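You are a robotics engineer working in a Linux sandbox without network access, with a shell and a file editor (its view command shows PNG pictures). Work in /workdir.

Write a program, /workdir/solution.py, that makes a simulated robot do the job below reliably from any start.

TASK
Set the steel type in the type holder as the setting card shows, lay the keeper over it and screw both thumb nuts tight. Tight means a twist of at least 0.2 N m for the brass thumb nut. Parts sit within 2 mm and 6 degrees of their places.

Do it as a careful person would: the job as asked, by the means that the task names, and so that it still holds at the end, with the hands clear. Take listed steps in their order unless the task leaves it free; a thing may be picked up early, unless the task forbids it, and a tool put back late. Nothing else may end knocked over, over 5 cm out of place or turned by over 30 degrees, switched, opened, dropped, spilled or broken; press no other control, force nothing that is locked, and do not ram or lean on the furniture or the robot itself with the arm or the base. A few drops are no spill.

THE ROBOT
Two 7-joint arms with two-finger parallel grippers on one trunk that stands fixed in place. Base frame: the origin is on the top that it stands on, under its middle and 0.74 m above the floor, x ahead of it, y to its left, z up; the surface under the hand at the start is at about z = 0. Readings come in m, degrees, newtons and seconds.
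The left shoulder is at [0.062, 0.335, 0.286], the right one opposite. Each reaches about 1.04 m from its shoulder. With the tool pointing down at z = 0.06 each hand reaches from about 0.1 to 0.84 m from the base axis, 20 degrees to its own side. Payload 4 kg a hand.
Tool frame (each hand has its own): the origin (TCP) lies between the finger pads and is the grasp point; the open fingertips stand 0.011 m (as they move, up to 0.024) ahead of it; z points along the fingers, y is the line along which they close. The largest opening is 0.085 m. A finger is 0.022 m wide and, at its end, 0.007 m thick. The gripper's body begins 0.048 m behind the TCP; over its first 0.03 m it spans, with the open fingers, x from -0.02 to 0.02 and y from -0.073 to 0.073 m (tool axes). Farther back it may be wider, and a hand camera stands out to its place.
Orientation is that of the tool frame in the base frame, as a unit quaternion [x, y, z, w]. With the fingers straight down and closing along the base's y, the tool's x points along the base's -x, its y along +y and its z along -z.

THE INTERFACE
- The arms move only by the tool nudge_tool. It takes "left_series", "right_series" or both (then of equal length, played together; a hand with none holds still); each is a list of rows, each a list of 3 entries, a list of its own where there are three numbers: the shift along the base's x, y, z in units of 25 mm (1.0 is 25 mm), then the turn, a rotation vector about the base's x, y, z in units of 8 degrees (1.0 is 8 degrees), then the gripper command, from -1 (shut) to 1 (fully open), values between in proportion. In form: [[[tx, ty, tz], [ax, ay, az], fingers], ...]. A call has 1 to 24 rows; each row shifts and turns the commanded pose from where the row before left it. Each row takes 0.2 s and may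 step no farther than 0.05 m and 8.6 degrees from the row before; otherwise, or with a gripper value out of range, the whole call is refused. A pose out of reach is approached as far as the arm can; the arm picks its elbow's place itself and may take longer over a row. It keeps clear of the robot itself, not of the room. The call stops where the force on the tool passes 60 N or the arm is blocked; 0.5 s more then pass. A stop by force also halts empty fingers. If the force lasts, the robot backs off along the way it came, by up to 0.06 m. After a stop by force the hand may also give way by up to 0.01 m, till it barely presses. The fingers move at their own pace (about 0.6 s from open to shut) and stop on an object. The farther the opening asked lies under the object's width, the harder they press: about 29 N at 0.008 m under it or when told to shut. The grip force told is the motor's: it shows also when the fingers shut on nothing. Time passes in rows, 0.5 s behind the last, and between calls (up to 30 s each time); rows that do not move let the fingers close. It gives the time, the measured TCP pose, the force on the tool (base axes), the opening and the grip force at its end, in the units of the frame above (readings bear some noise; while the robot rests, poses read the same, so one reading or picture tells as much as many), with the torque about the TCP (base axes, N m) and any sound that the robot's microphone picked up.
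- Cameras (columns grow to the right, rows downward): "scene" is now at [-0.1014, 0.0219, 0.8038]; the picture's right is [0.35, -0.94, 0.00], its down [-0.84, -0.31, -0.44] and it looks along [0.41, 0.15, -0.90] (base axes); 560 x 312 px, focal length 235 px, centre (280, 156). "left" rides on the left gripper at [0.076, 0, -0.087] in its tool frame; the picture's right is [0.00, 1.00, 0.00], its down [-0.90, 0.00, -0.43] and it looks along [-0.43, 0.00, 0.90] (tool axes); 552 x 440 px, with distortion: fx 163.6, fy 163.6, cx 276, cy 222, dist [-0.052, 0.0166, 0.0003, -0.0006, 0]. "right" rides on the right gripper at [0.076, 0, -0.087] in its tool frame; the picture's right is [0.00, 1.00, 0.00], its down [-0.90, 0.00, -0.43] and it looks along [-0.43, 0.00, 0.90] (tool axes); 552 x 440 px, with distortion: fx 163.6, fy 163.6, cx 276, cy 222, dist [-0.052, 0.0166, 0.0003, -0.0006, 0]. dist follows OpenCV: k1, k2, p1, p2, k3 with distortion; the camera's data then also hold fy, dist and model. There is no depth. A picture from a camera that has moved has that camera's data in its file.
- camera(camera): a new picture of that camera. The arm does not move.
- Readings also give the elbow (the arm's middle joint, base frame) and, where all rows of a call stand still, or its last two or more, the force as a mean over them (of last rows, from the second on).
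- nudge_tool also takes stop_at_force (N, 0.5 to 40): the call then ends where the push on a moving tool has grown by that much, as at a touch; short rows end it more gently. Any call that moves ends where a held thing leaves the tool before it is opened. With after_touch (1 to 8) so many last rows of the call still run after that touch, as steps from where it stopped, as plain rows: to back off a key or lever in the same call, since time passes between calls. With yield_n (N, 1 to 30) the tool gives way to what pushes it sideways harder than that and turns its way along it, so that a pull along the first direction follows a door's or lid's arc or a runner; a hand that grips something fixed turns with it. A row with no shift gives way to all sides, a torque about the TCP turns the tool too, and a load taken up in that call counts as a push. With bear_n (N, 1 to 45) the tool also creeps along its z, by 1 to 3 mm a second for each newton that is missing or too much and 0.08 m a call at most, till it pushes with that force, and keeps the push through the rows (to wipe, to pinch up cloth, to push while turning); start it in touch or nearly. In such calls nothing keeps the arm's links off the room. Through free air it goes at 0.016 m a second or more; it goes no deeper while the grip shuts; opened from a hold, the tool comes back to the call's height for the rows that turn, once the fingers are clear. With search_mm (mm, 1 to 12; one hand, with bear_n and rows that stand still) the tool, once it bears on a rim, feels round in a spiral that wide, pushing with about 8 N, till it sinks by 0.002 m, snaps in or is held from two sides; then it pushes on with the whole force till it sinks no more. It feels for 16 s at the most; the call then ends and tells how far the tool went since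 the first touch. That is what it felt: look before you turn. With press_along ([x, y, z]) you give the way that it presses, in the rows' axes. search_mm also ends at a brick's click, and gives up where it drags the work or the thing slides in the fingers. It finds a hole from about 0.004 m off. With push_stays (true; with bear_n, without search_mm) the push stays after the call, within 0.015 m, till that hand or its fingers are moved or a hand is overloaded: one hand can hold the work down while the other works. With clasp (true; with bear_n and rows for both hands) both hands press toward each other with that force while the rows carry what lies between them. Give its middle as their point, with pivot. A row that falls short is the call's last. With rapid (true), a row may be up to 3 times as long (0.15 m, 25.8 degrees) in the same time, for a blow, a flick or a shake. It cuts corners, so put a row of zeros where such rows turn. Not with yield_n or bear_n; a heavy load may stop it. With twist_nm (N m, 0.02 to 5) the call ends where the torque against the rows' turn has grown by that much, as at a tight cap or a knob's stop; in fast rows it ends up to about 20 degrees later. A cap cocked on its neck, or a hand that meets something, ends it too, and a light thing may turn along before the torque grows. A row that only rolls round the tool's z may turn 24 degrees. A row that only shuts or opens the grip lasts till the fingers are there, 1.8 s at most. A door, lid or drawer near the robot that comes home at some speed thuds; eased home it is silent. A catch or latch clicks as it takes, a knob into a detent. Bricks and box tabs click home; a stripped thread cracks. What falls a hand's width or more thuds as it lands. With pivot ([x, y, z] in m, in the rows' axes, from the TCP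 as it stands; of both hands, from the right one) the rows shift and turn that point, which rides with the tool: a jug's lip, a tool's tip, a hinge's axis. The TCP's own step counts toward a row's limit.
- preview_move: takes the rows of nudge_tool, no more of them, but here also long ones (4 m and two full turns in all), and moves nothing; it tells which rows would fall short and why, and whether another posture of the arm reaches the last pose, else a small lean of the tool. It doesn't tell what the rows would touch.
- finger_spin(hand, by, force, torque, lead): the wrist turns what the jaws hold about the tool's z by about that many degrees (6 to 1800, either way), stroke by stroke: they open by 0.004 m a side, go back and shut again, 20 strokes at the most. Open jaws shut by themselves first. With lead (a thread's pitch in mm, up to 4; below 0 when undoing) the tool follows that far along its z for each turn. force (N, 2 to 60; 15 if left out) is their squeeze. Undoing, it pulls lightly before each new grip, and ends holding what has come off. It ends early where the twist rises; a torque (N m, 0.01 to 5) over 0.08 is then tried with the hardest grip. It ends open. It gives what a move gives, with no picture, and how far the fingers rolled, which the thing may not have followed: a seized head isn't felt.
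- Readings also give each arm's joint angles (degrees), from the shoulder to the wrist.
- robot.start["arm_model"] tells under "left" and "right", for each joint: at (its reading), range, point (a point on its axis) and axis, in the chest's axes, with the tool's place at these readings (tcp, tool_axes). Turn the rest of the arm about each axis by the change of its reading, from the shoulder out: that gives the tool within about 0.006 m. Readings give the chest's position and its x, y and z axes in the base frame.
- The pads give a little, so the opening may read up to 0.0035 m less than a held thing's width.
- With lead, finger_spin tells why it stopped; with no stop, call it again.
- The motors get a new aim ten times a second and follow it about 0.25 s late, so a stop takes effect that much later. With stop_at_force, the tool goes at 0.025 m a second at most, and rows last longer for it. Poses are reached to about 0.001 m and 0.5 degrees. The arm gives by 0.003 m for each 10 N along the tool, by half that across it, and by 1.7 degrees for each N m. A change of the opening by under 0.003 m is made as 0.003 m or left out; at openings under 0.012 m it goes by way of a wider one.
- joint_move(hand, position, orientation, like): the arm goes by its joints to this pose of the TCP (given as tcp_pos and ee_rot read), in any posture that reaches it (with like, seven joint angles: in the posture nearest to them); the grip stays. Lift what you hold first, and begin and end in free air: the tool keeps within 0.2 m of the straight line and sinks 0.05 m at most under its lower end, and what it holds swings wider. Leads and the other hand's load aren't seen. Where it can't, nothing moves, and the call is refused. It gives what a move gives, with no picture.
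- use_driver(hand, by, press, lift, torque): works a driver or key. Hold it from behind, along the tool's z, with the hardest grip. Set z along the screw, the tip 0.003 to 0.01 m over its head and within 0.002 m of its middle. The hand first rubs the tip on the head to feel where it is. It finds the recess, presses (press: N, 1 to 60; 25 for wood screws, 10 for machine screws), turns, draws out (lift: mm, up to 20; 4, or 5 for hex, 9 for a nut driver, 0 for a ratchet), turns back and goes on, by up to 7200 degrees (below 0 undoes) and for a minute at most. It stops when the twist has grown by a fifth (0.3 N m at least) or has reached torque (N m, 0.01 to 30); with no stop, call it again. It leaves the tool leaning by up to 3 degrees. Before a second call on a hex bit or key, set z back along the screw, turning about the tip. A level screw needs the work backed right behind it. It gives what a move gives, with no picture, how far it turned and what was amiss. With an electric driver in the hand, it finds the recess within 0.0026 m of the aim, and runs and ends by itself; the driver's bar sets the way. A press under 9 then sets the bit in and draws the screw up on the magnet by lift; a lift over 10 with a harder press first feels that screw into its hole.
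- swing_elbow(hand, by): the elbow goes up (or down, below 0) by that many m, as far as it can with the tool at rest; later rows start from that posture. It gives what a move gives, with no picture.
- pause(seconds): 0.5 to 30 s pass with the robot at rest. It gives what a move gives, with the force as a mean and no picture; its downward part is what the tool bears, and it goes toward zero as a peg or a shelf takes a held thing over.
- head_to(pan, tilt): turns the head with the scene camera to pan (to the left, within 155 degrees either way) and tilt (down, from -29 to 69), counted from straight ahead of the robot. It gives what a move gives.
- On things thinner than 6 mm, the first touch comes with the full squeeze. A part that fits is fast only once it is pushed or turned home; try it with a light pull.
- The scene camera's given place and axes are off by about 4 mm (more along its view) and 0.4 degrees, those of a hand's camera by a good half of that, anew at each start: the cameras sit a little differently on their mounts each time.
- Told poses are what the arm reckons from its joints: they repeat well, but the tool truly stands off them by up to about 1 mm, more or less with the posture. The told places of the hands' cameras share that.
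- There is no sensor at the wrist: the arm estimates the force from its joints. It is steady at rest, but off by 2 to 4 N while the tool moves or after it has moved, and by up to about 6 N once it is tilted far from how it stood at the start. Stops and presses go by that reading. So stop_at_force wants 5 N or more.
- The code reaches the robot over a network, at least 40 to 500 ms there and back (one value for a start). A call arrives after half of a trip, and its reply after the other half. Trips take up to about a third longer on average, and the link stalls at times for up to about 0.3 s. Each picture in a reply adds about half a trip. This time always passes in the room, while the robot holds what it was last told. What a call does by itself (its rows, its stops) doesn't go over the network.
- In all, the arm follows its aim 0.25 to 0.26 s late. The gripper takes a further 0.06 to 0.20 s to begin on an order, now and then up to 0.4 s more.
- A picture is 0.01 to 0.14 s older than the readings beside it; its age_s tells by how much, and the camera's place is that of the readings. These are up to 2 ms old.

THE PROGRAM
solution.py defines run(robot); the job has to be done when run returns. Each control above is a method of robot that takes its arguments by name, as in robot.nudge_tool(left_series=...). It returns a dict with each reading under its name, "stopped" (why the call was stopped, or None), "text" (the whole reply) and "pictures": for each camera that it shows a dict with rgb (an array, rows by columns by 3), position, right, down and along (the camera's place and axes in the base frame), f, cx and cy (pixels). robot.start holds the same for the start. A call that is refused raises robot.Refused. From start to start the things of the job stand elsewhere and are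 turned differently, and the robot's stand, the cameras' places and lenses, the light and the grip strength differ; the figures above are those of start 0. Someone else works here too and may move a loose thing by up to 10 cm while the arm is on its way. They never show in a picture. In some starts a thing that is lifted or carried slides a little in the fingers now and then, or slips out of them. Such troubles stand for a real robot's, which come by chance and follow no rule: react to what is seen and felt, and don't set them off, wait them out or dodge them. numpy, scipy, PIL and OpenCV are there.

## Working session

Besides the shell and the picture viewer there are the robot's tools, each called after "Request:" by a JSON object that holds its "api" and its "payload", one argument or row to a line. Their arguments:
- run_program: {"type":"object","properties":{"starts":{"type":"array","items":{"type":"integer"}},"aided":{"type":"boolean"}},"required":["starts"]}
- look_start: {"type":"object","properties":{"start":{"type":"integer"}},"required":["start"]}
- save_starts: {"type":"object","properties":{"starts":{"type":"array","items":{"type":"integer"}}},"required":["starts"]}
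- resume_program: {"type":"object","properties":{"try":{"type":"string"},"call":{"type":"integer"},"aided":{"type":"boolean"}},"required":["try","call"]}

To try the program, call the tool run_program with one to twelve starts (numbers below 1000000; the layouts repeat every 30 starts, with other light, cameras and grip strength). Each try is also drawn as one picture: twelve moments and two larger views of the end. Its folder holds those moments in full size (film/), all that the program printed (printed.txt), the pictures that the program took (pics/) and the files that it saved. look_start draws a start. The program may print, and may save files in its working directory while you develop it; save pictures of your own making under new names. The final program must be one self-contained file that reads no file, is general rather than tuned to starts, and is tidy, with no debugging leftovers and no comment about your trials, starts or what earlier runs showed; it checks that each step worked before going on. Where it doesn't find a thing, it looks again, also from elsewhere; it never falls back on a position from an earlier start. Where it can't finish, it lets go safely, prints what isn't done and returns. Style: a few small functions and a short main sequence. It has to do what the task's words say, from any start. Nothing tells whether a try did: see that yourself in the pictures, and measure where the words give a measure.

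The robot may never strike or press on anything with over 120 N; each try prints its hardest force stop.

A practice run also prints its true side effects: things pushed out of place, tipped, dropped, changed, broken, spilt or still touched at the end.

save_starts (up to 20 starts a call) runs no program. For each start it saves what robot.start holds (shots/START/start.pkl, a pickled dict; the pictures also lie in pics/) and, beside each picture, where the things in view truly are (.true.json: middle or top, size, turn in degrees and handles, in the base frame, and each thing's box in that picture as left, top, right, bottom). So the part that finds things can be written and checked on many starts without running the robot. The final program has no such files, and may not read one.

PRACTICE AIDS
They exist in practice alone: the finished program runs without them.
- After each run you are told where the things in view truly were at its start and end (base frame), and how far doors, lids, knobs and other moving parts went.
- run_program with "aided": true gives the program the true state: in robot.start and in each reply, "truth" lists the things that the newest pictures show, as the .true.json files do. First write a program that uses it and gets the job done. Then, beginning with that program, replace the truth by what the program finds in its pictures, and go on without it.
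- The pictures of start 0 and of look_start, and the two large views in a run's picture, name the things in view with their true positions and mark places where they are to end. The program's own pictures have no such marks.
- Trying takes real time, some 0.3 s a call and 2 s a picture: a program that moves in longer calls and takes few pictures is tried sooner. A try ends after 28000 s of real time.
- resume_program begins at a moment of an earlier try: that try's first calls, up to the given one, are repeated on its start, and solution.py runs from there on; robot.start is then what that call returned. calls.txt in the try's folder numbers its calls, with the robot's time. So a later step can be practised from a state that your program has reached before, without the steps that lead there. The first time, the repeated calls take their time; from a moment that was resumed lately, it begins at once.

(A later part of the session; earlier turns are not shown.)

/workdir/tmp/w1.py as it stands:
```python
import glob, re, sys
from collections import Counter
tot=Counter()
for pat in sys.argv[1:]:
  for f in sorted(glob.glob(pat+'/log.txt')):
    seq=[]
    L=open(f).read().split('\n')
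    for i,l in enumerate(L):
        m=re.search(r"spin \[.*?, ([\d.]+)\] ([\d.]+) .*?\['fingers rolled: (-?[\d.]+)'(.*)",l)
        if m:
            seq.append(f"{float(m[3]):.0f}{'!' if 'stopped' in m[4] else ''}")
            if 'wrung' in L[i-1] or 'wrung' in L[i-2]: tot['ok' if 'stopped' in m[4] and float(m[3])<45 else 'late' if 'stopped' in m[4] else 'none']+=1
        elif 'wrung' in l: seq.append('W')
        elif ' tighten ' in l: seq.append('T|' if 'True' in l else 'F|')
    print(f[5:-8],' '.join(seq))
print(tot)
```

```bash
cd /workdir; grep -E "TROUBLE|SHORT|LOOKED|== call.*\(|put down|SOUND|confirm|picked|aim shot|felt to|SEARCHED|ran down|tighten|wrung" runs/068_start313/log.txt | sed 's/array//g; s/  */ /g' | cut -c1-200; python3 tmp/w1.py 'runs/068_*'
```

```text
[803s 598] LOOKED FOR nut [394.1, -384.2, 4.1] tilt 0.0 brass thumb nut err [3.1, 0.8, -3.9] yaw -157.7 tilt 129
[839s 629] == call 40 nut ('left', 'pick', ([ 0.38, -0.38, 0.03, 173.29, 40. ]), 'place', ([ 0.12, -0.14, 0.03, 9. , 40. ]), 'goal', [110.0, -140.0, 0.0], 'cost', 71, 'of', 8, 'q', [83, 70, 12, 35, 30
[843s 632] confirm ([-1.5, 1.9, 0.0], 'brass thumb nut err [1.6, 2.7, -3.9] yaw -157.7 tilt 129') shot 7
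[848s 636] picked w 0.0241
[864s 654] felt to 5.6 F [2.5 1.7 3. ]
[866s 656] put down [ 0.12 -0.14 0.08 8.89 40.32]
[872s 660] == call 64 nut ('left', 'pick', ([ 0.11, -0.14, 0.03, 99. , 0. ]), 'place', ([ 0.25, -0.27, 0.08, -166.04, -0. ]), 'goal', [245.4, -274.6, 53.0], 'cost', 0, 'of', 246, 'q', [56, 44, -46, 96
[874s 662] confirm ([-8.8, -2.8, 0.0], 'n/a') shot 8
[880s 666] picked w 0.0278
[891s 679] aim shot 10 change [0.5, 0.1, 0.4] [0. 0. 0.] | held brass thumb nut err [3.2, 1.2, -0.4] yaw -149.3 tilt 180 | base type keeper err [-1.2, 2.5, -0.4] yaw 0.0 tilt 0 z 36.1
[900s 687] felt to 52.7 F [2.6 1.9 3.4]
[906s 696] SEARCHED to 39.6
[1257s 1106] ran down False 71.6 NUT -77 at [245.0, -275.0, 49.0] off [-0.2, 0.1, -22.6] holder [([245.0, -170.0], -90.0)]
[1269s 1130] TROUBLE a thumb nut does not come tight call 98
[1283s 1147] felt to 1.5 F [4.3 0.4 1.4]
[1285s 1149] put down [ 0.15 -0.18 0.08 144.01 0.07]
[1319s 1188] LOOKED FOR nut [148.2, -178.0, 17.2] tilt 180.0 n/a
[1356s 1251] == call 142 nut ('left', 'pick', ([ 0.15, -0.18, 0.03, 129.63, 0.99]), 'place', ([ 0.15, -0.18, 0.03, 126. , 0.99]), 'goal', [150.0, -180.0, 16.0], 'cost', 7, 'of', 3697, 'q', [80, 39, -1
[1364s 1258] picked w 0.0281
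[1377s 1271] felt to 0.7 F [2.5 0.5 2. ]
[1379s 1272] put down [ 0.15 -0.18 0.07 126.21 1.02]
[1414s 1313] LOOKED FOR nut [149.8, -180.1, 17.3] tilt 180.0 brass thumb nut err [-1.2, 1.9, 1.3] yaw 73.9 tilt 180
[1454s 1378] == call 196 nut ('left', 'pick', ([ 0.15, -0.18, 0.02, -179.06, 0.27]), 'place', ([ 0.15, -0.18, 0.02, -171. , 0.27]), 'goal', [150.0, -180.0, 16.0], 'cost', 1, 'of', 3788, 'q', [86, 40, 
[1461s 1383] picked w 0.0278
[1472s 1395] felt to 1.6 F [3.3 1.3 1.4]
[1475s 1396] put down [ 0.15 -0.18 0.07 -170.68 -0. ]
[1507s 1434] LOOKED FOR nut [149.8, -177.6, 17.2] tilt 180.0 brass thumb nut err [-2.2, 2.4, 1.2] yaw -19.2 tilt 180
[1547s 1497] == call 244 nut ('left', 'pick', ([ 0.15, -0.18, 0.03, 166.81, 1.65]), 'place', ([ 0.15, -0.18, 0.03, 36. , 1.65]), 'goal', [150.0, -180.0, 16.0], 'cost', 6, 'of', 3568, 'q', [84, 39, 6, 
[1554s 1502] picked w 0.0278
[1555s 1503] TROUBLE a part slipped out of the fingers call 251
[1586s 1539] LOOKED FOR nut [150.6, -176.9, 17.2] tilt 180.0 n/a
[1624s 1597] == call 282 nut ('left', 'pick', ([ 0.15, -0.18, 0.03, 47.82, -0.14]), 'place', ([ 0.15, -0.18, 0.03, 135. , -0.14]), 'goal', [150.0, -180.0, 16.0], 'cost', 4, 'of', 3670, 'q', [62, 43, -
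[1633s 1603] picked w 0.0281
[1650s 1616] felt to 1.1 F [2.2 1.3 3. ]
[1652s 1617] put down [ 0.15 -0.18 0.07 134.82 0.16]
[1692s 1657] LOOKED FOR nut [149.7, -178.8, 17.4] tilt 180.0 brass thumb nut err [-1.3, 2.2, 1.4] yaw -114.0 tilt 180
[1726s 1712] == call 338 nut ('left', 'pick', ([ 0.15, -0.19, 0.03, 98.98, -32. ]), 'place', ([ 0.12, -0.45, 0.02, 45. , 58. ]), 'goal', [115.7, -454.3, 13.4], 'cost', 75, 'of', 3, 'q', [76, 67, -17, 
[1732s 1716] picked w 0.0278
[1736s 1720] TROUBLE a part slipped out of the fingers call 347
[1788s 1763] LOOKED FOR nut [206.8, -330.6, 17.2] tilt 180.0 n/a
[1834s 1829] == call 389 nut ('left', 'pick', ([ 0.2 , -0.33, 0.03, 155.8 , 0.72]), 'place', ([ 0.15, -0.18, 0.03, 180. , 0.72]), 'goal', [150.0, -180.0, 16.0], 'cost', 17, 'of', 1616, 'q', [74, 61, -
[1841s 1834] picked w 0.0274
[1853s 1847] felt to 0.9 F [0.6 0.2 1.3]
[1856s 1849] put down [ 0.15 -0.18 0.07 179.85 1.06]
[1892s 1889] LOOKED FOR nut [149.5, -177.9, 17.5] tilt 180.0 n/a
[1930s 1949] == call 440 nut ('left', 'pick', ([ 0.15, -0.18, 0.03, 138.94, -0.96]), 'place', ([ 0.15, -0.18, 0.03, 36. , -0.96]), 'goal', [150.0, -180.0, 16.0], 'cost', 4, 'of', 3296, 'q', [65, 42, -
[1936s 1954] picked w 0.0278
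[1950s 1970] felt to 1.2 F [1.9 2. 0.7]
[1953s 1972] put down [ 0.15 -0.18 0.07 35.95 -0.79]
[1992s 2007] LOOKED FOR nut [146.6, -179.7, 17.8] tilt 180.0 brass thumb nut err [-2.4, 2.3, 1.8] yaw 148.3 tilt 180
[2024s 2059] == call 490 nut ('left', 'pick', ([ 0.15, -0.19, 0.03, 108.27, -32. ]), 'place', ([ 0.12, -0.45, 0.02, 45. , 58. ]), 'goal', [115.7, -454.3, 13.4], 'cost', 75, 'of', 5, 'q', [71, 69, -27,
[2033s 2065] picked w 0.0281
[2047s 2078] felt to 0.0 F [1.9 3.9 1.9]
[2049s 2079] put down [ 0.12 -0.45 0.07 44.67 58.11]
[2134s 2147] LOOKED FOR nut [116.0, -453.9, 14.4] tilt 90.0 brass thumb nut err [-0.3, 2.1, 0.4] yaw 152.8 tilt 88
[2154s 2165] == call 559 nut ('right', 'pick', ([ 0.1 , -0.47, 0.03, 48.58, -40. ]), 'place', ([ 0.41, 0.22, 0.02, 180. , 50. ]), 'goal', [430.0, 220.0, 0.0], 'cost', 61, 'of', 27, 'q', [-85, 33, 30, 
[2161s 2169] picked w 0.0281
[2183s 2191] felt to 2.0 F [0.8 0.2 2.9]
[2185s 2192] put down [ 0.41 0.22 0.07 179.93 49.56]
[2238s 2239] LOOKED FOR nut [429.3, 221.1, 0.0] tilt 0.0 brass thumb nut err [0.3, 1.1, -0.0] yaw 40.3 tilt 0
[2266s 2254] == call 620 nut ('left', 'pick', ([ 0.43, 0.22, 0.03, 111.33, 0. ]), 'place', ([ 0.24, -0.27, 0.08, -169.87, -0. ]), 'goal', [244.2, -272.6, 53.0], 'cost', 0, 'of', 140, 'q', [-6, 30, -30
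[2268s 2256] confirm ([-1.5, 0.9, 0.0], 'brass thumb nut err [-1.2, 2.0, -0.0] yaw 40.3 tilt 0') shot 74
[2274s 2259] picked w 0.0278
[2292s 2277] aim shot 76 change [0.3, -0.5, 0.3] [0. 0. 0.] | held brass thumb nut err [-1.4, 1.5, -0.6] yaw 41.6 tilt 0 | base type keeper err [-1.4, 2.6, -0.1] yaw -0.1 tilt 0 z 36.4
[2300s 2286] felt to 48.3 F [ 0.2 -0.1 7.1]
[2496s 2484] ran down True 70.6 NUT -33 at [245.0, -276.0, 49.0] off [0.3, -0.5, -21.6] holder [([245.0, -170.0], -90.0)]
[2534s 2526] wrung NUT -37 at [245.0, -276.0, 49.0] off [0.4, -0.4, -21.8] holder [([245.0, -170.0], -90.0)]
[2572s 2566] wrung NUT -39 at [245.0, -276.0, 49.0] off [0.6, -0.8, -22.5] holder [([245.0, -170.0], -90.0)]
[2614s 2615] wrung NUT -41 at [244.0, -276.0, 49.0] off [0.1, -0.5, -21.8] holder [([245.0, -170.0], -90.0)]
[2652s 2656] wrung NUT -43 at [244.0, -276.0, 49.0] off [0.4, -0.9, -22.5] holder [([245.0, -170.0], -90.0)]
[2690s 2698] wrung NUT -45 at [244.0, -276.0, 49.0] off [0.3, -0.9, -22.2] holder [([244.0, -170.0], -90.0)]
[2729s 2742] wrung NUT -47 at [244.0, -276.0, 49.0] off [0.6, -0.3, -22.0] holder [([244.0, -170.0], -90.0)]
[2768s 2789] wrung NUT -48 at [244.0, -276.0, 49.0] off [0.3, -0.9, -21.8] holder [([244.0, -170.0], -90.0)]
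[2805s 2831] wrung NUT -49 at [244.0, -276.0, 49.0] off [1.6, -0.7, -21.6] holder [([244.0, -170.0], -90.0)]
[2849s 2881] tighten True NUT -49 at [244.0, -276.0, 49.0] off [0.3, -0.3, -21.6] holder [([244.0, -170.0], -90.0)]
[2863s 2890] == call 691 nut ('left', 'pick', ([ 0.33, -0.03, 0.03, 72. , 0. ]), 'place', ([ 0.25, -0.06, 0.08, -157.97, -0. ]), 'goal', [245.6, -64.5, 53.0], 'cost', 0, 'of', 504, 'q', [42, 34, -16, 
[2866s 2892] confirm ([0.2, -0.3, 0.0], 'brass thumb nut err [-1.1, 2.4, 0.0] yaw 107.0 tilt 0') shot 78
[2871s 2895] picked w 0.0278
[2883s 2910] aim shot 80 change [0.4, -0.0, 0.3] [0. 0. 0.] | held brass thumb nut err [-0.3, -0.7, -0.4] yaw 106.6 tilt 0 | base type keeper err [-0.9, 1.9, -1.3] yaw 0.4 tilt 0 z 35.2
[2893s 2923] felt to 48.5 F [ 2.7 -0.2 1.7]
[3088s 3192] ran down True 72.1 NUT 21 at [246.0, -64.0, 49.0] off [0.3, -0.7, -23.1] holder [([245.0, -170.0], -91.0)]
[3116s 3232] wrung NUT 17 at [246.0, -64.0, 49.0] off [0.4, -1.4, -24.2] holder [([245.0, -170.0], -91.0)]
[3154s 3287] wrung NUT 15 at [246.0, -64.0, 49.0] off [0.6, -0.5, -22.9] holder [([245.0, -170.0], -91.0)]
[3190s 3339] wrung NUT 14 at [245.0, -64.0, 49.0] off [0.0, -0.4, -22.4] holder [([244.0, -170.0], -91.0)]
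[3226s 3391] wrung NUT 13 at [245.0, -64.0, 49.0] off [0.2, -1.5, -23.8] holder [([244.0, -170.0], -90.0)]
[3264s 3449] wrung NUT 11 at [245.0, -64.0, 49.0] off [0.6, -0.2, -23.6] holder [([244.0, -170.0], -90.0)]
[3300s 3501] wrung NUT 10 at [245.0, -64.0, 49.0] off [0.5, -0.7, -22.3] holder [([244.0, -170.0], -90.0)]
[3338s 3555] wrung NUT 9 at [245.0, -64.0, 49.0] off [0.8, 0.1, -22.7] holder [([244.0, -170.0], -90.0)]
[3379s 3611] wrung NUT 8 at [244.0, -64.0, 49.0] off [-0.2, -0.1, -22.6] holder [([244.0, -170.0], -90.0)]
[3422s 3669] tighten True NUT 8 at [244.0, -64.0, 49.0] off [-0.3, 0.3, -21.2] holder [([244.0, -170.0], -90.0)]
068_start313 990 900 900 900 900 -310 990 890 270! 1! 1! 360 W 360 W 360 W 360 W 360 W 360 W 360 W 360 W 18! 30 1! 2! T| 1020 900 219! 0! 0! 360 W 360 W 360 W 360 W 360 W 360 W 360 W 360 W 30 0! 1! T|
Counter({'none': 15, 'ok': 1})
```

```bash
cd /workdir && wc -l src/*.py && cat src/job.py
```

```text
   212 src/bench.py
   166 src/camera.py
    64 src/collect.py
   116 src/devlog.py
    46 src/drops.py
    88 src/glyphs.py
   336 src/handling.py
   199 src/job.py
    11 src/look1.py
   427 src/motion.py
     4 src/nuttest.py
    23 src/probe.py
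    21 src/res313.py
   221 src/rescue.py
     7 src/routelog.py
     9 src/test1.py
   125 src/things.py
   110 src/truth1.py
   193 src/truth2.py
  2378 total


# ---------------------------------------------------------------- the job

SNUG, TIGHT, OVERTIGHT = 0.11, 0.25, 0.5      # N m
LIGHT_GRIP, HARD_GRIP = 15, 60                # N
THREAD_PITCH, THREAD_LENGTH = 0.00125, 0.0075
NUT_SEATED = KEEPER_SEATED + KEEPER.size[2]
SEATED_PINCH = NUT_SEATED + 0.007 + tip_ahead(NUT.size[0])


def pocket(bench, index):
    return moved(bench.holder.where, POCKETS[index])


def is_set(bench, index):
    miss = inv(pocket(bench, index)) @ bench.line[index].where
    return norm(miss[:3, 3]) < 0.005 and min(miss[0, 0], miss[2, 2]) > 0.95


def check_type(bench, view, index):
    piece = bench.line[index]
    if find_glyph(view, piece.glyph, pocket(bench, index), 0.003)[0] < SAME_GLYPH:
        bench.take_up(piece)
        raise Trouble("a piece of type does not stand in its pocket")


def set_line(bench):
    """Set the type that the card shows, first all that the working arm can take, and check the line."""
    def needs_other_arm(index):
        piece = bench.line[index]
        ways = options(bench, piece, [pocket(bench, index)], grips(piece, SEAT_LEANS[TYPE]))
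        return not ways or ways[0].arm is not bench.busy

    missing = [index for index in range(len(POCKETS)) if not is_set(bench, index)]
    for index in sorted(missing, key=lambda index: (bench.line[index] is not bench.in_work, needs_other_arm(index))):
        arm = fetch(bench, bench.line[index], [pocket(bench, index)], bench.holder)
        let_go(arm)
        check_type(bench, arm.look(), index)
    view = locate(bench, bench.holder)
    for index in range(len(POCKETS)):
        check_type(bench, view, index)


def seats_on_holder(bench, place, step):
    return [moved(bench.holder.where, [*place, 0, 0, turn]) for turn in range(0, 360, step)]


def keeper_is_seated(bench):
    """Whether the keeper lies level on the studs' bosses, by what is known of it."""
    miss = inv(bench.holder.where) @ moved(bench.keeper.where, -KEEPER_SEATED * UP)
    return np.all(abs(miss[:3, 3]) < 0.003) and min(abs(miss[0, 0]), miss[2, 2]) > np.cos(np.radians(1.5))


def lay_keeper(bench):
    keeper, holder = bench.keeper, bench.holder
    if bench.in_work is not keeper:
        bench.take_up(keeper)
        locate(bench, keeper)
    if not keeper_is_seated(bench):
        let_go(fetch(bench, keeper, seats_on_holder(bench, KEEPER_SEATED * UP, 180), holder))
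    laid = keeper.where
    for view in bench.views(np.r_[holder.corners(0.01), keeper.corners()]):
        holder.where = align([view], HOLDER.edge, HOLDER.outline, holder.where, FLAT_SPREAD)[0]
        keeper.where, fit = align([view], KEEPER.edge, KEEPER.outline, laid, [0.003, 0.003, 0.004, 0, 2, 1])
        if fit > KEEPER.fit and keeper_is_seated(bench):
            return
    raise Trouble("the keeper does not lie flat over the type")


def spin_nut(arm, by, twist, force=LIGHT_GRIP):
    """Turn the nut stroke by stroke; returns how far, and whether this twist ended that.

    The hand follows the thread, but no deeper than to its pinch of a seated nut, which clears the type.
    """
    lead = np.clip((arm.tool[2, 3] - SEATED_PINCH) * 360 / by, 1e-5, THREAD_PITCH) if by > 0 else -THREAD_PITCH
    arm.reply = arm.robot.finger_spin(hand=arm.side, by=by, force=force, torque=twist, lead=1000 * float(lead))
    arm.aim, arm.opening = arm.tool, arm.width if arm.width > NUT.size[0] + 0.005 else 0.0
    if arm.width < NUT.size[0] / 2:
        raise Trouble("a thumb nut is no longer between the fingers")
    return float(arm.reply["fingers rolled"]), bool(arm.reply["stopped"])


def resists(arm, twist):
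    """Whether the nut stops two strokes in a row with this twist."""
    return all(spin_nut(arm, 30, twist)[1] for _ in range(2))


def run_down(arm, to_go):
    """Spin the nut in the fingers so far down its stud; returns whether it has come to rest there."""
    arm.part = None
    while to_go > -0.006:
        turned_by, stopped = spin_nut(arm, 1080, TIGHT if to_go > 0.004 else SNUG)
        to_go -= max(turned_by, 90) / 360 * THREAD_PITCH
        if stopped and to_go > 0.004:
            return False
        if stopped and resists(arm, SNUG):
            return True
    return False


def wring(arm):
    """Draw the seated nut as tight as the hardest grip can; returns whether it is fast.

    The pads slip long before the thread is at risk, and each slipping stroke takes the nut a little further.
    """
    for _ in range(8):
        spin_nut(arm, 360, OVERTIGHT, HARD_GRIP)
        arm.go(np.r_[arm.pose[:2], SEATED_PINCH, arm.pose[3], 0.0])
    if resists(arm, TIGHT):
        return True
    print(f"The fingers slip on a thumb nut below {TIGHT} N m, so its twist could not be measured.")
    return resists(arm, SNUG)


def take_off(arm, nut):
    """Undo the nut till it is free in the fingers."""
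    for _ in range(9):
        spin_nut(arm, -1800, OVERTIGHT, HARD_GRIP)
        if not arm.opening:
            arm.part = nut
            return
    raise DeadEnd("a thumb nut can be neither tightened nor undone")


def start_nut(bench, nut, stud):
    """Set a nut on its stud, or take hold of it where it already sits; returns the arm and the way left."""
    miss = place_points(inv(bench.holder.where), nut.place) - stud
    if not (nut.upright and norm(miss[:2]) < 0.004 and -0.015 < miss[2] < -0.0015):
        return fetch(bench, nut, seats_on_holder(bench, stud, 20), bench.keeper), THREAD_LENGTH
    way = approach(bench, options(bench, nut, [nut.where], grips(nut, [0])))
    if not way:
        raise Trouble("the thumb nut on its stud cannot be reached")
    grasp(nut, way)
    return way.arm, way.arm.load_height - NUT_SEATED


def screw_nuts(bench):
    def cost(pairs):
        ways = [options(bench, nut, seats_on_holder(bench, stud, 20), grips(nut, [0])) for nut, stud in pairs]
        return sum(found[0].cost if found else 1000 for found in ways)

    if bench.to_screw is None:
        bench.to_screw = min(list(zip(bench.nuts, STUDS)), list(zip(bench.nuts[::-1], STUDS)), key=cost)
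    while bench.to_screw:
        nut, stud = bench.to_screw[0]
        if bench.in_work is not nut:
            bench.take_up(nut)
            locate(bench, nut)
        arm, to_go = start_nut(bench, nut, stud)
        nut.where = moved(bench.holder.where, [*stud[:2], NUT_SEATED])
        if not (run_down(arm, to_go) and wring(arm)):
            take_off(arm, nut)
            raise Trouble("a thumb nut does not come tight")
        bench.in_work, bench.to_screw = None, bench.to_screw[1:]
        arm.rise_to(TRAVEL_HEIGHT)


def persist(bench, step):
    """Do a step; after a mishap clear the hand, look for the part in work and take the step up again."""
    bench.in_work = None
    for attempt in range(20):
        try:
            if attempt:
                clear_hand(bench)
            if bench.in_work:
                look_for(bench, bench.in_work)
            return step(bench)
        except Trouble as trouble:
            reason = str(trouble)
    raise DeadEnd(reason)


def withdraw(bench):
    """Put down what is still held, if need be right under the hand, and take the hand away."""
    arm = bench.busy
    try:
        with suppress(Trouble, DeadEnd):
            clear_hand(bench)
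        if arm and arm.part:
            arm.feel_down(0.0, 5.0)
            let_go(arm)
        if arm:
            arm.park()
    except (Trouble, DeadEnd, bench.robot.Refused) as trouble:
        print(f"The hand could not be withdrawn: {trouble}.")


def run(robot):
    bench = Bench(robot)
    steps = [(survey, "finding the parts"), (choose_type, "reading the card"), (set_line, "setting the type"),
             (lay_keeper, "laying the keeper"), (screw_nuts, "screwing the thumb nuts tight")]
    try:
        while steps:
            persist(bench, steps[0][0])
            steps.pop(0)
    except (DeadEnd, robot.Refused) as trouble:
        print(f"Stopped: {trouble}. Not done: {', '.join(name for _, name in steps)}.")
    withdraw(bench)
```

```bash
cd /workdir && cat src/handling.py
```

```text
# ---------------------------------------------------------------- taking and placing

Way = namedtuple("Way", "cost pick start width opening arm place goal", defaults=[None] * 3)
LIFT = 0.06
FAINT_FIT = 0.35                  # how much must be seen of the outline of a nut that mirrors the dark gripper
AIM_FIT = 0.72                    # and of the outline of what a part is to be set on
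STEEPEST = 0.72                   # the sine of the steepest line along which a part can be pinched

# Pinches: turn of the hand on the part, depth of the fingertips under its top, its width there, play, cost.
PINCHES = {
    TYPE: [(turn, 0.008, 0.012, 0.009, 18) if turn % 180 else (turn, 0.018, 0.017, 0.015, 0)
           for turn in range(0, 360, 90)],
    KEEPER: [(turn, depth, 0.034, play, cost) for turn in (0, 180)
             for depth, play, cost in ((0.008, 0.016, 0), (0.008, 0.008, 20), (0.004, 0.012, 60))],
    NUT: [(turn, 0.0095, 0.027, play, cost) for turn in range(0, 360, 18) for play, cost in ((0.016, 0), (0.008, 20))]}
WAIST = {TYPE: 0.018, KEEPER: 0.0025, NUT: 0.011}      # where along its axis a fallen part is taken
SEAT_LEANS, TURNING_LEANS = {TYPE: range(-36, 37, 4), KEEPER: [0], NUT: [0]}, range(-64, 65, 8)
# Heights of a part's underside: where it meets its seat, under which it has likely and surely entered, the lowest.
ENTRY = {TYPE: (0.0228, 0.0195, 0.018, 0.014), KEEPER: (0.053, 0.04, 0.04, 0.034), NUT: (0.053, 0.0512, 0.0495, 0.044)}
SPIN_STROKE = [-45, -90, -135, -175]


def finger_points(pose, opening):
    """Points on the outside of the fingers."""
    return place_points(tool_frame(pose), [
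        [x, side * (opening / 2 + out), tip_ahead(opening) - back] for x in (-0.011, 0, 0.011) for side in (-1, 1)
        for back, out in ((0, 0), (0, 0.008), (0.012, 0.014), (0.025, 0.02), (0.04, 0.03))])


def squared_up(part, across):
    """A part's frame once pads that close along a direction have levelled that, and the hand's yaw for it."""
    return turned(part, across, across * FLAT), np.degrees(np.arctan2(-across[0], across[1]))


def grips(part, leans):
    """The proper pinches of a part with these leans of the hand."""
    floor, ways = 0.001 + (0.0 if part.shape is KEEPER else max(0.0, part.lowest)), []
    for turn, depth, width, play, cost in PINCHES[part.shape]:
        across = part.where[:3, :3] @ spin(turn)[:, 1]
        if abs(across[2]) > STEEPEST:
            continue
        start, yaw = squared_up(part, across)
        height, under, inward = ((part.shape.size[2] - depth, 0, 1e-4) if part.upright
                                 else (WAIST[part.shape], 0.006, 1.5e-4))
        for lean in leans:
            pose, side = np.r_[place_points(start, height * UP) - under * UP, yaw, lean], np.sign(lean)
            corner = side * spin(yaw)[:, 0] * (0.011 - inward * abs(lean))      # the pads' lowest corner
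            pose = shifted(pose, corner + tool_axes(pose) @ [0.011 * side, 0, -tip_ahead(width)])
            pose[2] += max(0.0, floor - finger_points(pose, width)[:, 2].min())
            ways.append(Way(cost + 100 * abs(across[2]), pose, start, width, width + play))
    return ways


def odd_grips(part, chance):
    """Pinches for a part in a tight place: along any of its axes, off its middle, shallow or with little play."""
    points = place_points(part.where, [point * [1, 1, height] for point in part.shape.outline[:, :3]
                                       for height in np.linspace(0, 1, 14)])
    lines = [(spin(pinch[0])[:, 1], pinch[2]) for pinch in PINCHES[part.shape]]
    lines += [(side * UP, part.shape.size[2]) for side in (-1, 1)]
    lines = [(across, width) for line, width in lines if abs((across := part.where[:3, :3] @ line)[2]) < STEEPEST]
    ways = []
    for _ in range(3000):
        (across, width), tip = lines[chance.integers(len(lines))], points[chance.integers(len(points))]
        start, yaw = squared_up(part, across)
        pose = np.r_[tip + spin(yaw)[:, 0] * chance.uniform(-0.008, 0.008), yaw, chance.normal(0, 18)]
        x, y, z = place_points(inv(tool_frame(pose)), points).T
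        pose = shifted(pose, tool_axes(pose) @ [0, (y.min() + y.max()) / 2, -tip_ahead(width)])
        under_pads, play = (abs(x) < 0.009) & (z < -0.003), chance.uniform(0.005, 0.014)
        pinched = under_pads.any() and np.ptp(y[under_pads]) > np.ptp(y) - 0.0005
        if pinched and finger_points(pose, width)[:, 2].min() > 0:
            off_middle = abs(np.mean(x)) / part.shape.size.max() ** 0.5
            cost = 400 * off_middle + 5000 * max(0, 0.009 + z[under_pads].min()) + 3000 * (0.014 - play)
            ways.append(Way(cost, pose, start, width, np.ptp(y) + play))
    return ways


def rail_grips(keeper):
    """Pinches of one of the keeper's two rails, with a finger in the slot between them."""
    return [way._replace(pick=shifted(way.pick, tool_axes(way.pick) @ [0, aside, -0.0023]), width=0.01, opening=0.016)
            for way in grips(keeper, [-16, 0, 16]) for aside in (-0.012, 0.012)]


def placings(held, goals):
    """Those of some frames to which a hand can bring what it holds, each with the hand's pose there."""
    tools = np.reshape(goals, (-1, 4, 4)) @ inv(held)
    usable = (abs(tools[:, 2, 1]) < 0.1) & (tools[:, 2, 2] < -0.35)
    return [(goals[i], hand_pose(tools[i])) for i in np.flatnonzero(usable)]


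def options(bench, part, goals, pinches):
    """The ways to take a part to one of some frames with the best of these pinches, the best first."""
    reach = part.shape.size.max() / 2 + 0.08
    others = [other for other in bench.others(bench.in_work) + bench.faces
              if other is not part and other.distance(part.middle) < reach]
    clear, ways = [], []
    for way in pinches:
        fingers = np.vstack([finger_points(way.pick, opening) for opening in (way.opening, way.width)])
        gap = min((other.distance(fingers).min() for other in others), default=1.0)
        if gap > 0:
            clear.append(way._replace(cost=way.cost + 5000 * max(0, 0.006 - gap)))
    for way in sorted(clear, key=lambda way: way.cost + bench.chance.random())[:120]:
        ways += [way._replace(cost=way.cost + max(abs(way.pick[4]), abs(place[4])), place=place, goal=goal)
                 for goal, place in placings(inv(tool_frame(way.pick)) @ way.start, goals)]
    if not ways:
        return []
    stations = np.array([[way.pick, way.place] for way in ways])
    strokes = SPIN_STROKE if part.shape is NUT and goals[0][2, 3] > KEEPER_SEATED else []
    poses = np.hstack([stations, raised(stations, LIFT)] + [stations[:, 1:] + [0, 0, 0, turn, 0] for turn in strokes])
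    found = []
    for arm in bench.arms:
        rolls = abs(arm.posture(poses.reshape(-1, 5))[2]).reshape(len(ways), -1).max(1)
        found += [way._replace(arm=arm, cost=way.cost + 1500 * max(0, 0.012 - margin) + 0.15 * max(0, roll - 90))
                  for way, margin, roll in zip(ways, arm.margin(poses, 0.0), rolls) if margin > 0]
    return sorted(found, key=lambda way: way.cost)


def approach(bench, ways):
    """Bring a hand over a part by the first way that the arm can follow to its end; None if there is none."""
    for way in ways[:25]:
        arm = way.arm
        bench.use(arm)
        arm.rise_to(TRAVEL_HEIGHT)
        there, on = arm.route(arm.pose, over(way.pick)), arm.route(over(way.pick), over(way.place))
        if there is not None and on is not None and arm.in_reach(
                np.vstack([there[::3], there[-1], way.pick, there[-1], on[::3], on[-1], way.place])):
            arm.opening = way.opening
            arm.go(there)
            return way
    return None


def over(pose):
    return raised(pose, max(LIFT, TRAVEL_HEIGHT - pose[2]))


def trace(views, shape, where, spread, held=False, hidden_by=()):
    """Like align, for close pictures: the shape's edges are sought farther off if they fit clearly better there."""
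    outline = shape.outline
    for other in hidden_by:
        outline = outline[other.distance(place_points(where, outline[:, :3])) > 0.008]
    fits = {reach: align(views, shape.edge, outline, where, spread, reach, held) for reach in (3.0, 7.0, 14.0)}
    return fits[max(fits, key=lambda reach: fits[reach][1] - 0.005 * reach)]


def confirm(view, part):
    """A part's frame as a close picture shows it; None if it is not there."""
    if part.shape is TYPE:
        likeness, where = find_glyph(view, part.glyph, part.where, 0.005)
        return where if likeness > SAME_GLYPH else None
    where, fit = trace([view], part.shape, part.where, FLAT_SPREAD)
    return where if fit > (FAINT_FIT if part.shape is NUT else KEEPER.fit) else None


def grasp(part, way):
    """Close the fingers on the part under the hand."""
    arm = way.arm
    arm.go(raised(way.pick, 0.035), 0.0125)
    where = confirm(arm.look(), Thing(part.shape, way.start, part.glyph)) if part.upright else way.start
    if where is None:
        raise Trouble(f"the {part.shape.name} is no longer where it was")
    pick, part.where = hand_pose(where @ inv(way.start) @ tool_frame(way.pick)), where
    arm.go(raised(pick, 0.03), 0.008)
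    arm.steer(np.zeros(3), pick[:3], [0.02, 0.008, 0.0])
    held = inv(arm.tool) @ part.where
    if abs(arm.set_opening(0.0) - way.width) > 0.004:
        raise Trouble(f"the fingers did not close on the {part.shape.name}")
    arm.part, arm.held = part, held


def see_held(views, part, held):
    """How a part sits in the fingers, as a frame in the tool frame; None if that cannot be seen."""
    if part.shape is TYPE:
        return see_held_type(views, part.glyph, held)
    spread = [0.002, 0.001, 0.002, 1, 3, 1] if part.shape is KEEPER else [0.001, 0.001, 0.001, 0, 0, 0]
    seen, fit = trace(views, part.shape, held, spread, held=True)
    if part.shape is NUT:         # the pads centre it, even where it is too dark to be seen
        return seen if fit > FAINT_FIT else held
    return seen if fit > KEEPER.fit else None


def take_aim(bench, arm, base, seat):
    """Measure the held part and what it is to go on in the same two pictures."""
    middles = arm.viewpoints(base.corners(0.006), UP, 0.13, hand_pose(base.where @ seat @ inv(arm.held)),
                             np.linspace(-0.108, 0.108, 7)[:, None] * base.where[:3, 0], share=0.5)
    pairs = [[shifted(middle, side * tool_axes(middle)[:, 1]) for side in (-0.04, 0.04)] for middle in middles[:200]]
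    for pair in [pair for pair in pairs if arm.margin(pair) > 0][:12:3]:
        views = [arm.look() for side in pair if arm.try_travel(side)]
        if arm.width < 0.006:
            raise Trouble("a part slipped out of the fingers")
        if len(views) < 2:
            continue
        where, fit = trace(views, base.shape, base.where, [0.003, 0.003, 0.001, 0, 0, 1],
                           hidden_by=[nut for nut in bench.nuts if base.bears(nut)])
        held = see_held(views, arm.part, arm.held)
        if fit <= max(base.shape.fit, AIM_FIT):
            find_again(bench, bench.holder, views)
        elif held is not None:
            bench.shift(base, where)
            arm.held = held
            return
    raise Trouble(f"the {arm.part.shape.name} in the hand and the {base.shape.name} cannot be made out")


def hover(arm, goal):
    """Bring the held part to just above a frame."""
    arm.travel(raised(hand_pose(goal @ inv(arm.held)), 0.045))
    arm.steer(arm.held[:3, 3], goal[:3, 3], [0.027, 0.012, 0.003])


def insert(bench, arm, base, goal):
    """Lower the held part onto its seat on the base till it has entered."""
    seat = inv(base.where) @ goal
    arm.rise_to(over(arm.pose)[2])
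    arm.travel(over(hand_pose(goal @ inv(arm.held))))
    mouth, likely, surely, lowest = ENTRY[arm.part.shape]
    for _ in range(3):
        take_aim(bench, arm, base, seat)
        goal = base.where @ seat
        hover(arm, moved(goal, (mouth - goal[2, 3]) * UP))
        arm.feel_down(lowest)
        if arm.load_height > surely:
            arm.feel_round()
        if arm.load_height < likely:
            arm.part.where = goal
            return
        arm.go(raised(arm.pose, 0.045), 0.01)
    raise Trouble(f"the {arm.part.shape.name} does not go onto its seat")


def let_go(arm):
    arm.set_opening(arm.width + 0.011)
    arm.part = None
    arm.rise_to(arm.pose[2] + 0.045, 0.015)


def free_spots(bench, part):
    """Frames in which a part can stand on the bare mat, the nearest to the holder first."""
    places = lattice(0.48, 1.2, 0.04).reshape(-1, 3) + MIDDLE
    places = places[np.argsort(norm(places - bench.holder.place, axis=1))]
    spots = [flat_frame(*place, yaw) for place in places for yaw in range(0, 360, 45)]
    rims = np.array([place_points(spot, part.shape.outline[::3, :3])[:, :2] for spot in spots])
    return [spot for spot, room in zip(spots, bench.arms[0].clutter.query(rims)[0].min(1)) if room > 0.04][:600:5]


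def on_its_side(shape, spot):
    """The frames in which a shape lies on a spot, tipped over to the front."""
    tipped = moved(moved(spot, shape.size[2] / 2 * np.array([0, 1, 0])), [0, 0, 0, 90, 0, 0])
    sides = [moved(tipped, [0, 0, 0, 0, 0, turn]) for turn in sorted({pinch[0] for pinch in PINCHES[shape]})]
    return [frame(-Thing(shape, side).lowest * UP) @ side for side in sides]


def as_held(arm, spot):
    """The frame in which the held part meets a spot when the hand points straight down."""
    where = spot @ frame(np.zeros(3), tool_axes(np.zeros(5)) @ arm.held[:3, :3])
    return frame(-Thing(arm.part.shape, where).lowest * UP) @ where


def put_down(arm, spots):
    """Set the held part down in the first of these frames that the arm can reach."""
    arm.rise_to(over(arm.pose)[2])
    for spot, place in placings(arm.held, spots):
        if arm.margin([place, over(place)], 0.0) > 0 and arm.try_travel(over(place)):
            lowest = min(0.0, finger_points(place, arm.width)[:, 2].min())
            hover(arm, frame((0.005 - lowest) * UP) @ spot)
            arm.feel_down(-0.006, 5.0)
            arm.part.where = spot
            return let_go(arm)
    raise Trouble(f"there is no free spot for the {arm.part.shape.name}")


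def stopovers(bench, part, goals):
    """Frames on the mat that bring a part nearer to its goals, with the pinches to take it there; the best first."""
    def leads_on(where, onward, leans):
        there = Thing(part.shape, where)
        return bool(options(bench, there, onward, grips(there, leans)))

    shape, spots, proper = part.shape, free_spots(bench, part), grips(part, TURNING_LEANS)
    handy = [spot for spot in spots if leads_on(spot, goals[::3], [0])]
    yield handy, proper
    if part.where[2, 2] > STEEPEST or shape is KEEPER:
        yield handy, odd_grips(part, bench.chance)
        yield spots, proper + odd_grips(part, bench.chance) + (rail_grips(part) if shape is KEEPER else [])
        return
    yield spots, proper
    lying = []
    for sides in (on_its_side(shape, spot) for spot in spots):
        if all(leads_on(side, spots[::4], [-40, -32, 48]) for side in sides[:2]):
            lying += sides
    yield lying, proper
    upside_down = [moved(spot, [0, 0, shape.size[2], 180, 0, 0]) for spot in spots]
    yield lying if part.where[2, 2] > -STEEPEST else upside_down, odd_grips(part, bench.chance)


def fetch(bench, part, goals, base):
    """Take a part and lower it onto one of some frames on the base; returns the arm that still holds it.

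    A part that cannot go there from where it lies is first moved to a free spot and stood up.
    """
    for _ in range(5):
        bench.take_up(part)
        upright = part.upright
        way = upright and approach(bench, options(bench, part, goals, grips(part, SEAT_LEANS[part.shape])))
        if way:
            grasp(part, way)
            insert(bench, way.arm, base, way.goal)
            return way.arm
        for spots, pinches in stopovers(bench, part, goals):
            way = approach(bench, options(bench, part, spots, pinches))
            if way:
                break
        else:
            break
        grasp(part, way)
        put_down(way.arm, [way.goal] + spots)
        if not (upright and part.upright):
            look_for(bench, part)
    raise Trouble(f"no hand can take the {part.shape.name} to its place")


def clear_hand(bench):
    """After a mishap, put down what is still held and lift the hand clear."""
    arm = bench.busy
    if arm is None:
        return
    arm.reply = bench.robot.pause(seconds=1.0)
    if arm.part and arm.width > 0.006:
        spots = free_spots(bench, arm.part)
        sides = [side for spot in spots for side in on_its_side(arm.part.shape, spot)]
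        put_down(arm, spots + sides + [as_held(arm, spot) for spot in spots])
    elif arm.part:
        arm.part.where, arm.part = arm.tool @ arm.held, None
    if not arm.opening:
        arm.set_opening(arm.width + 0.011)
    arm.rise_to(TRAVEL_HEIGHT)
```

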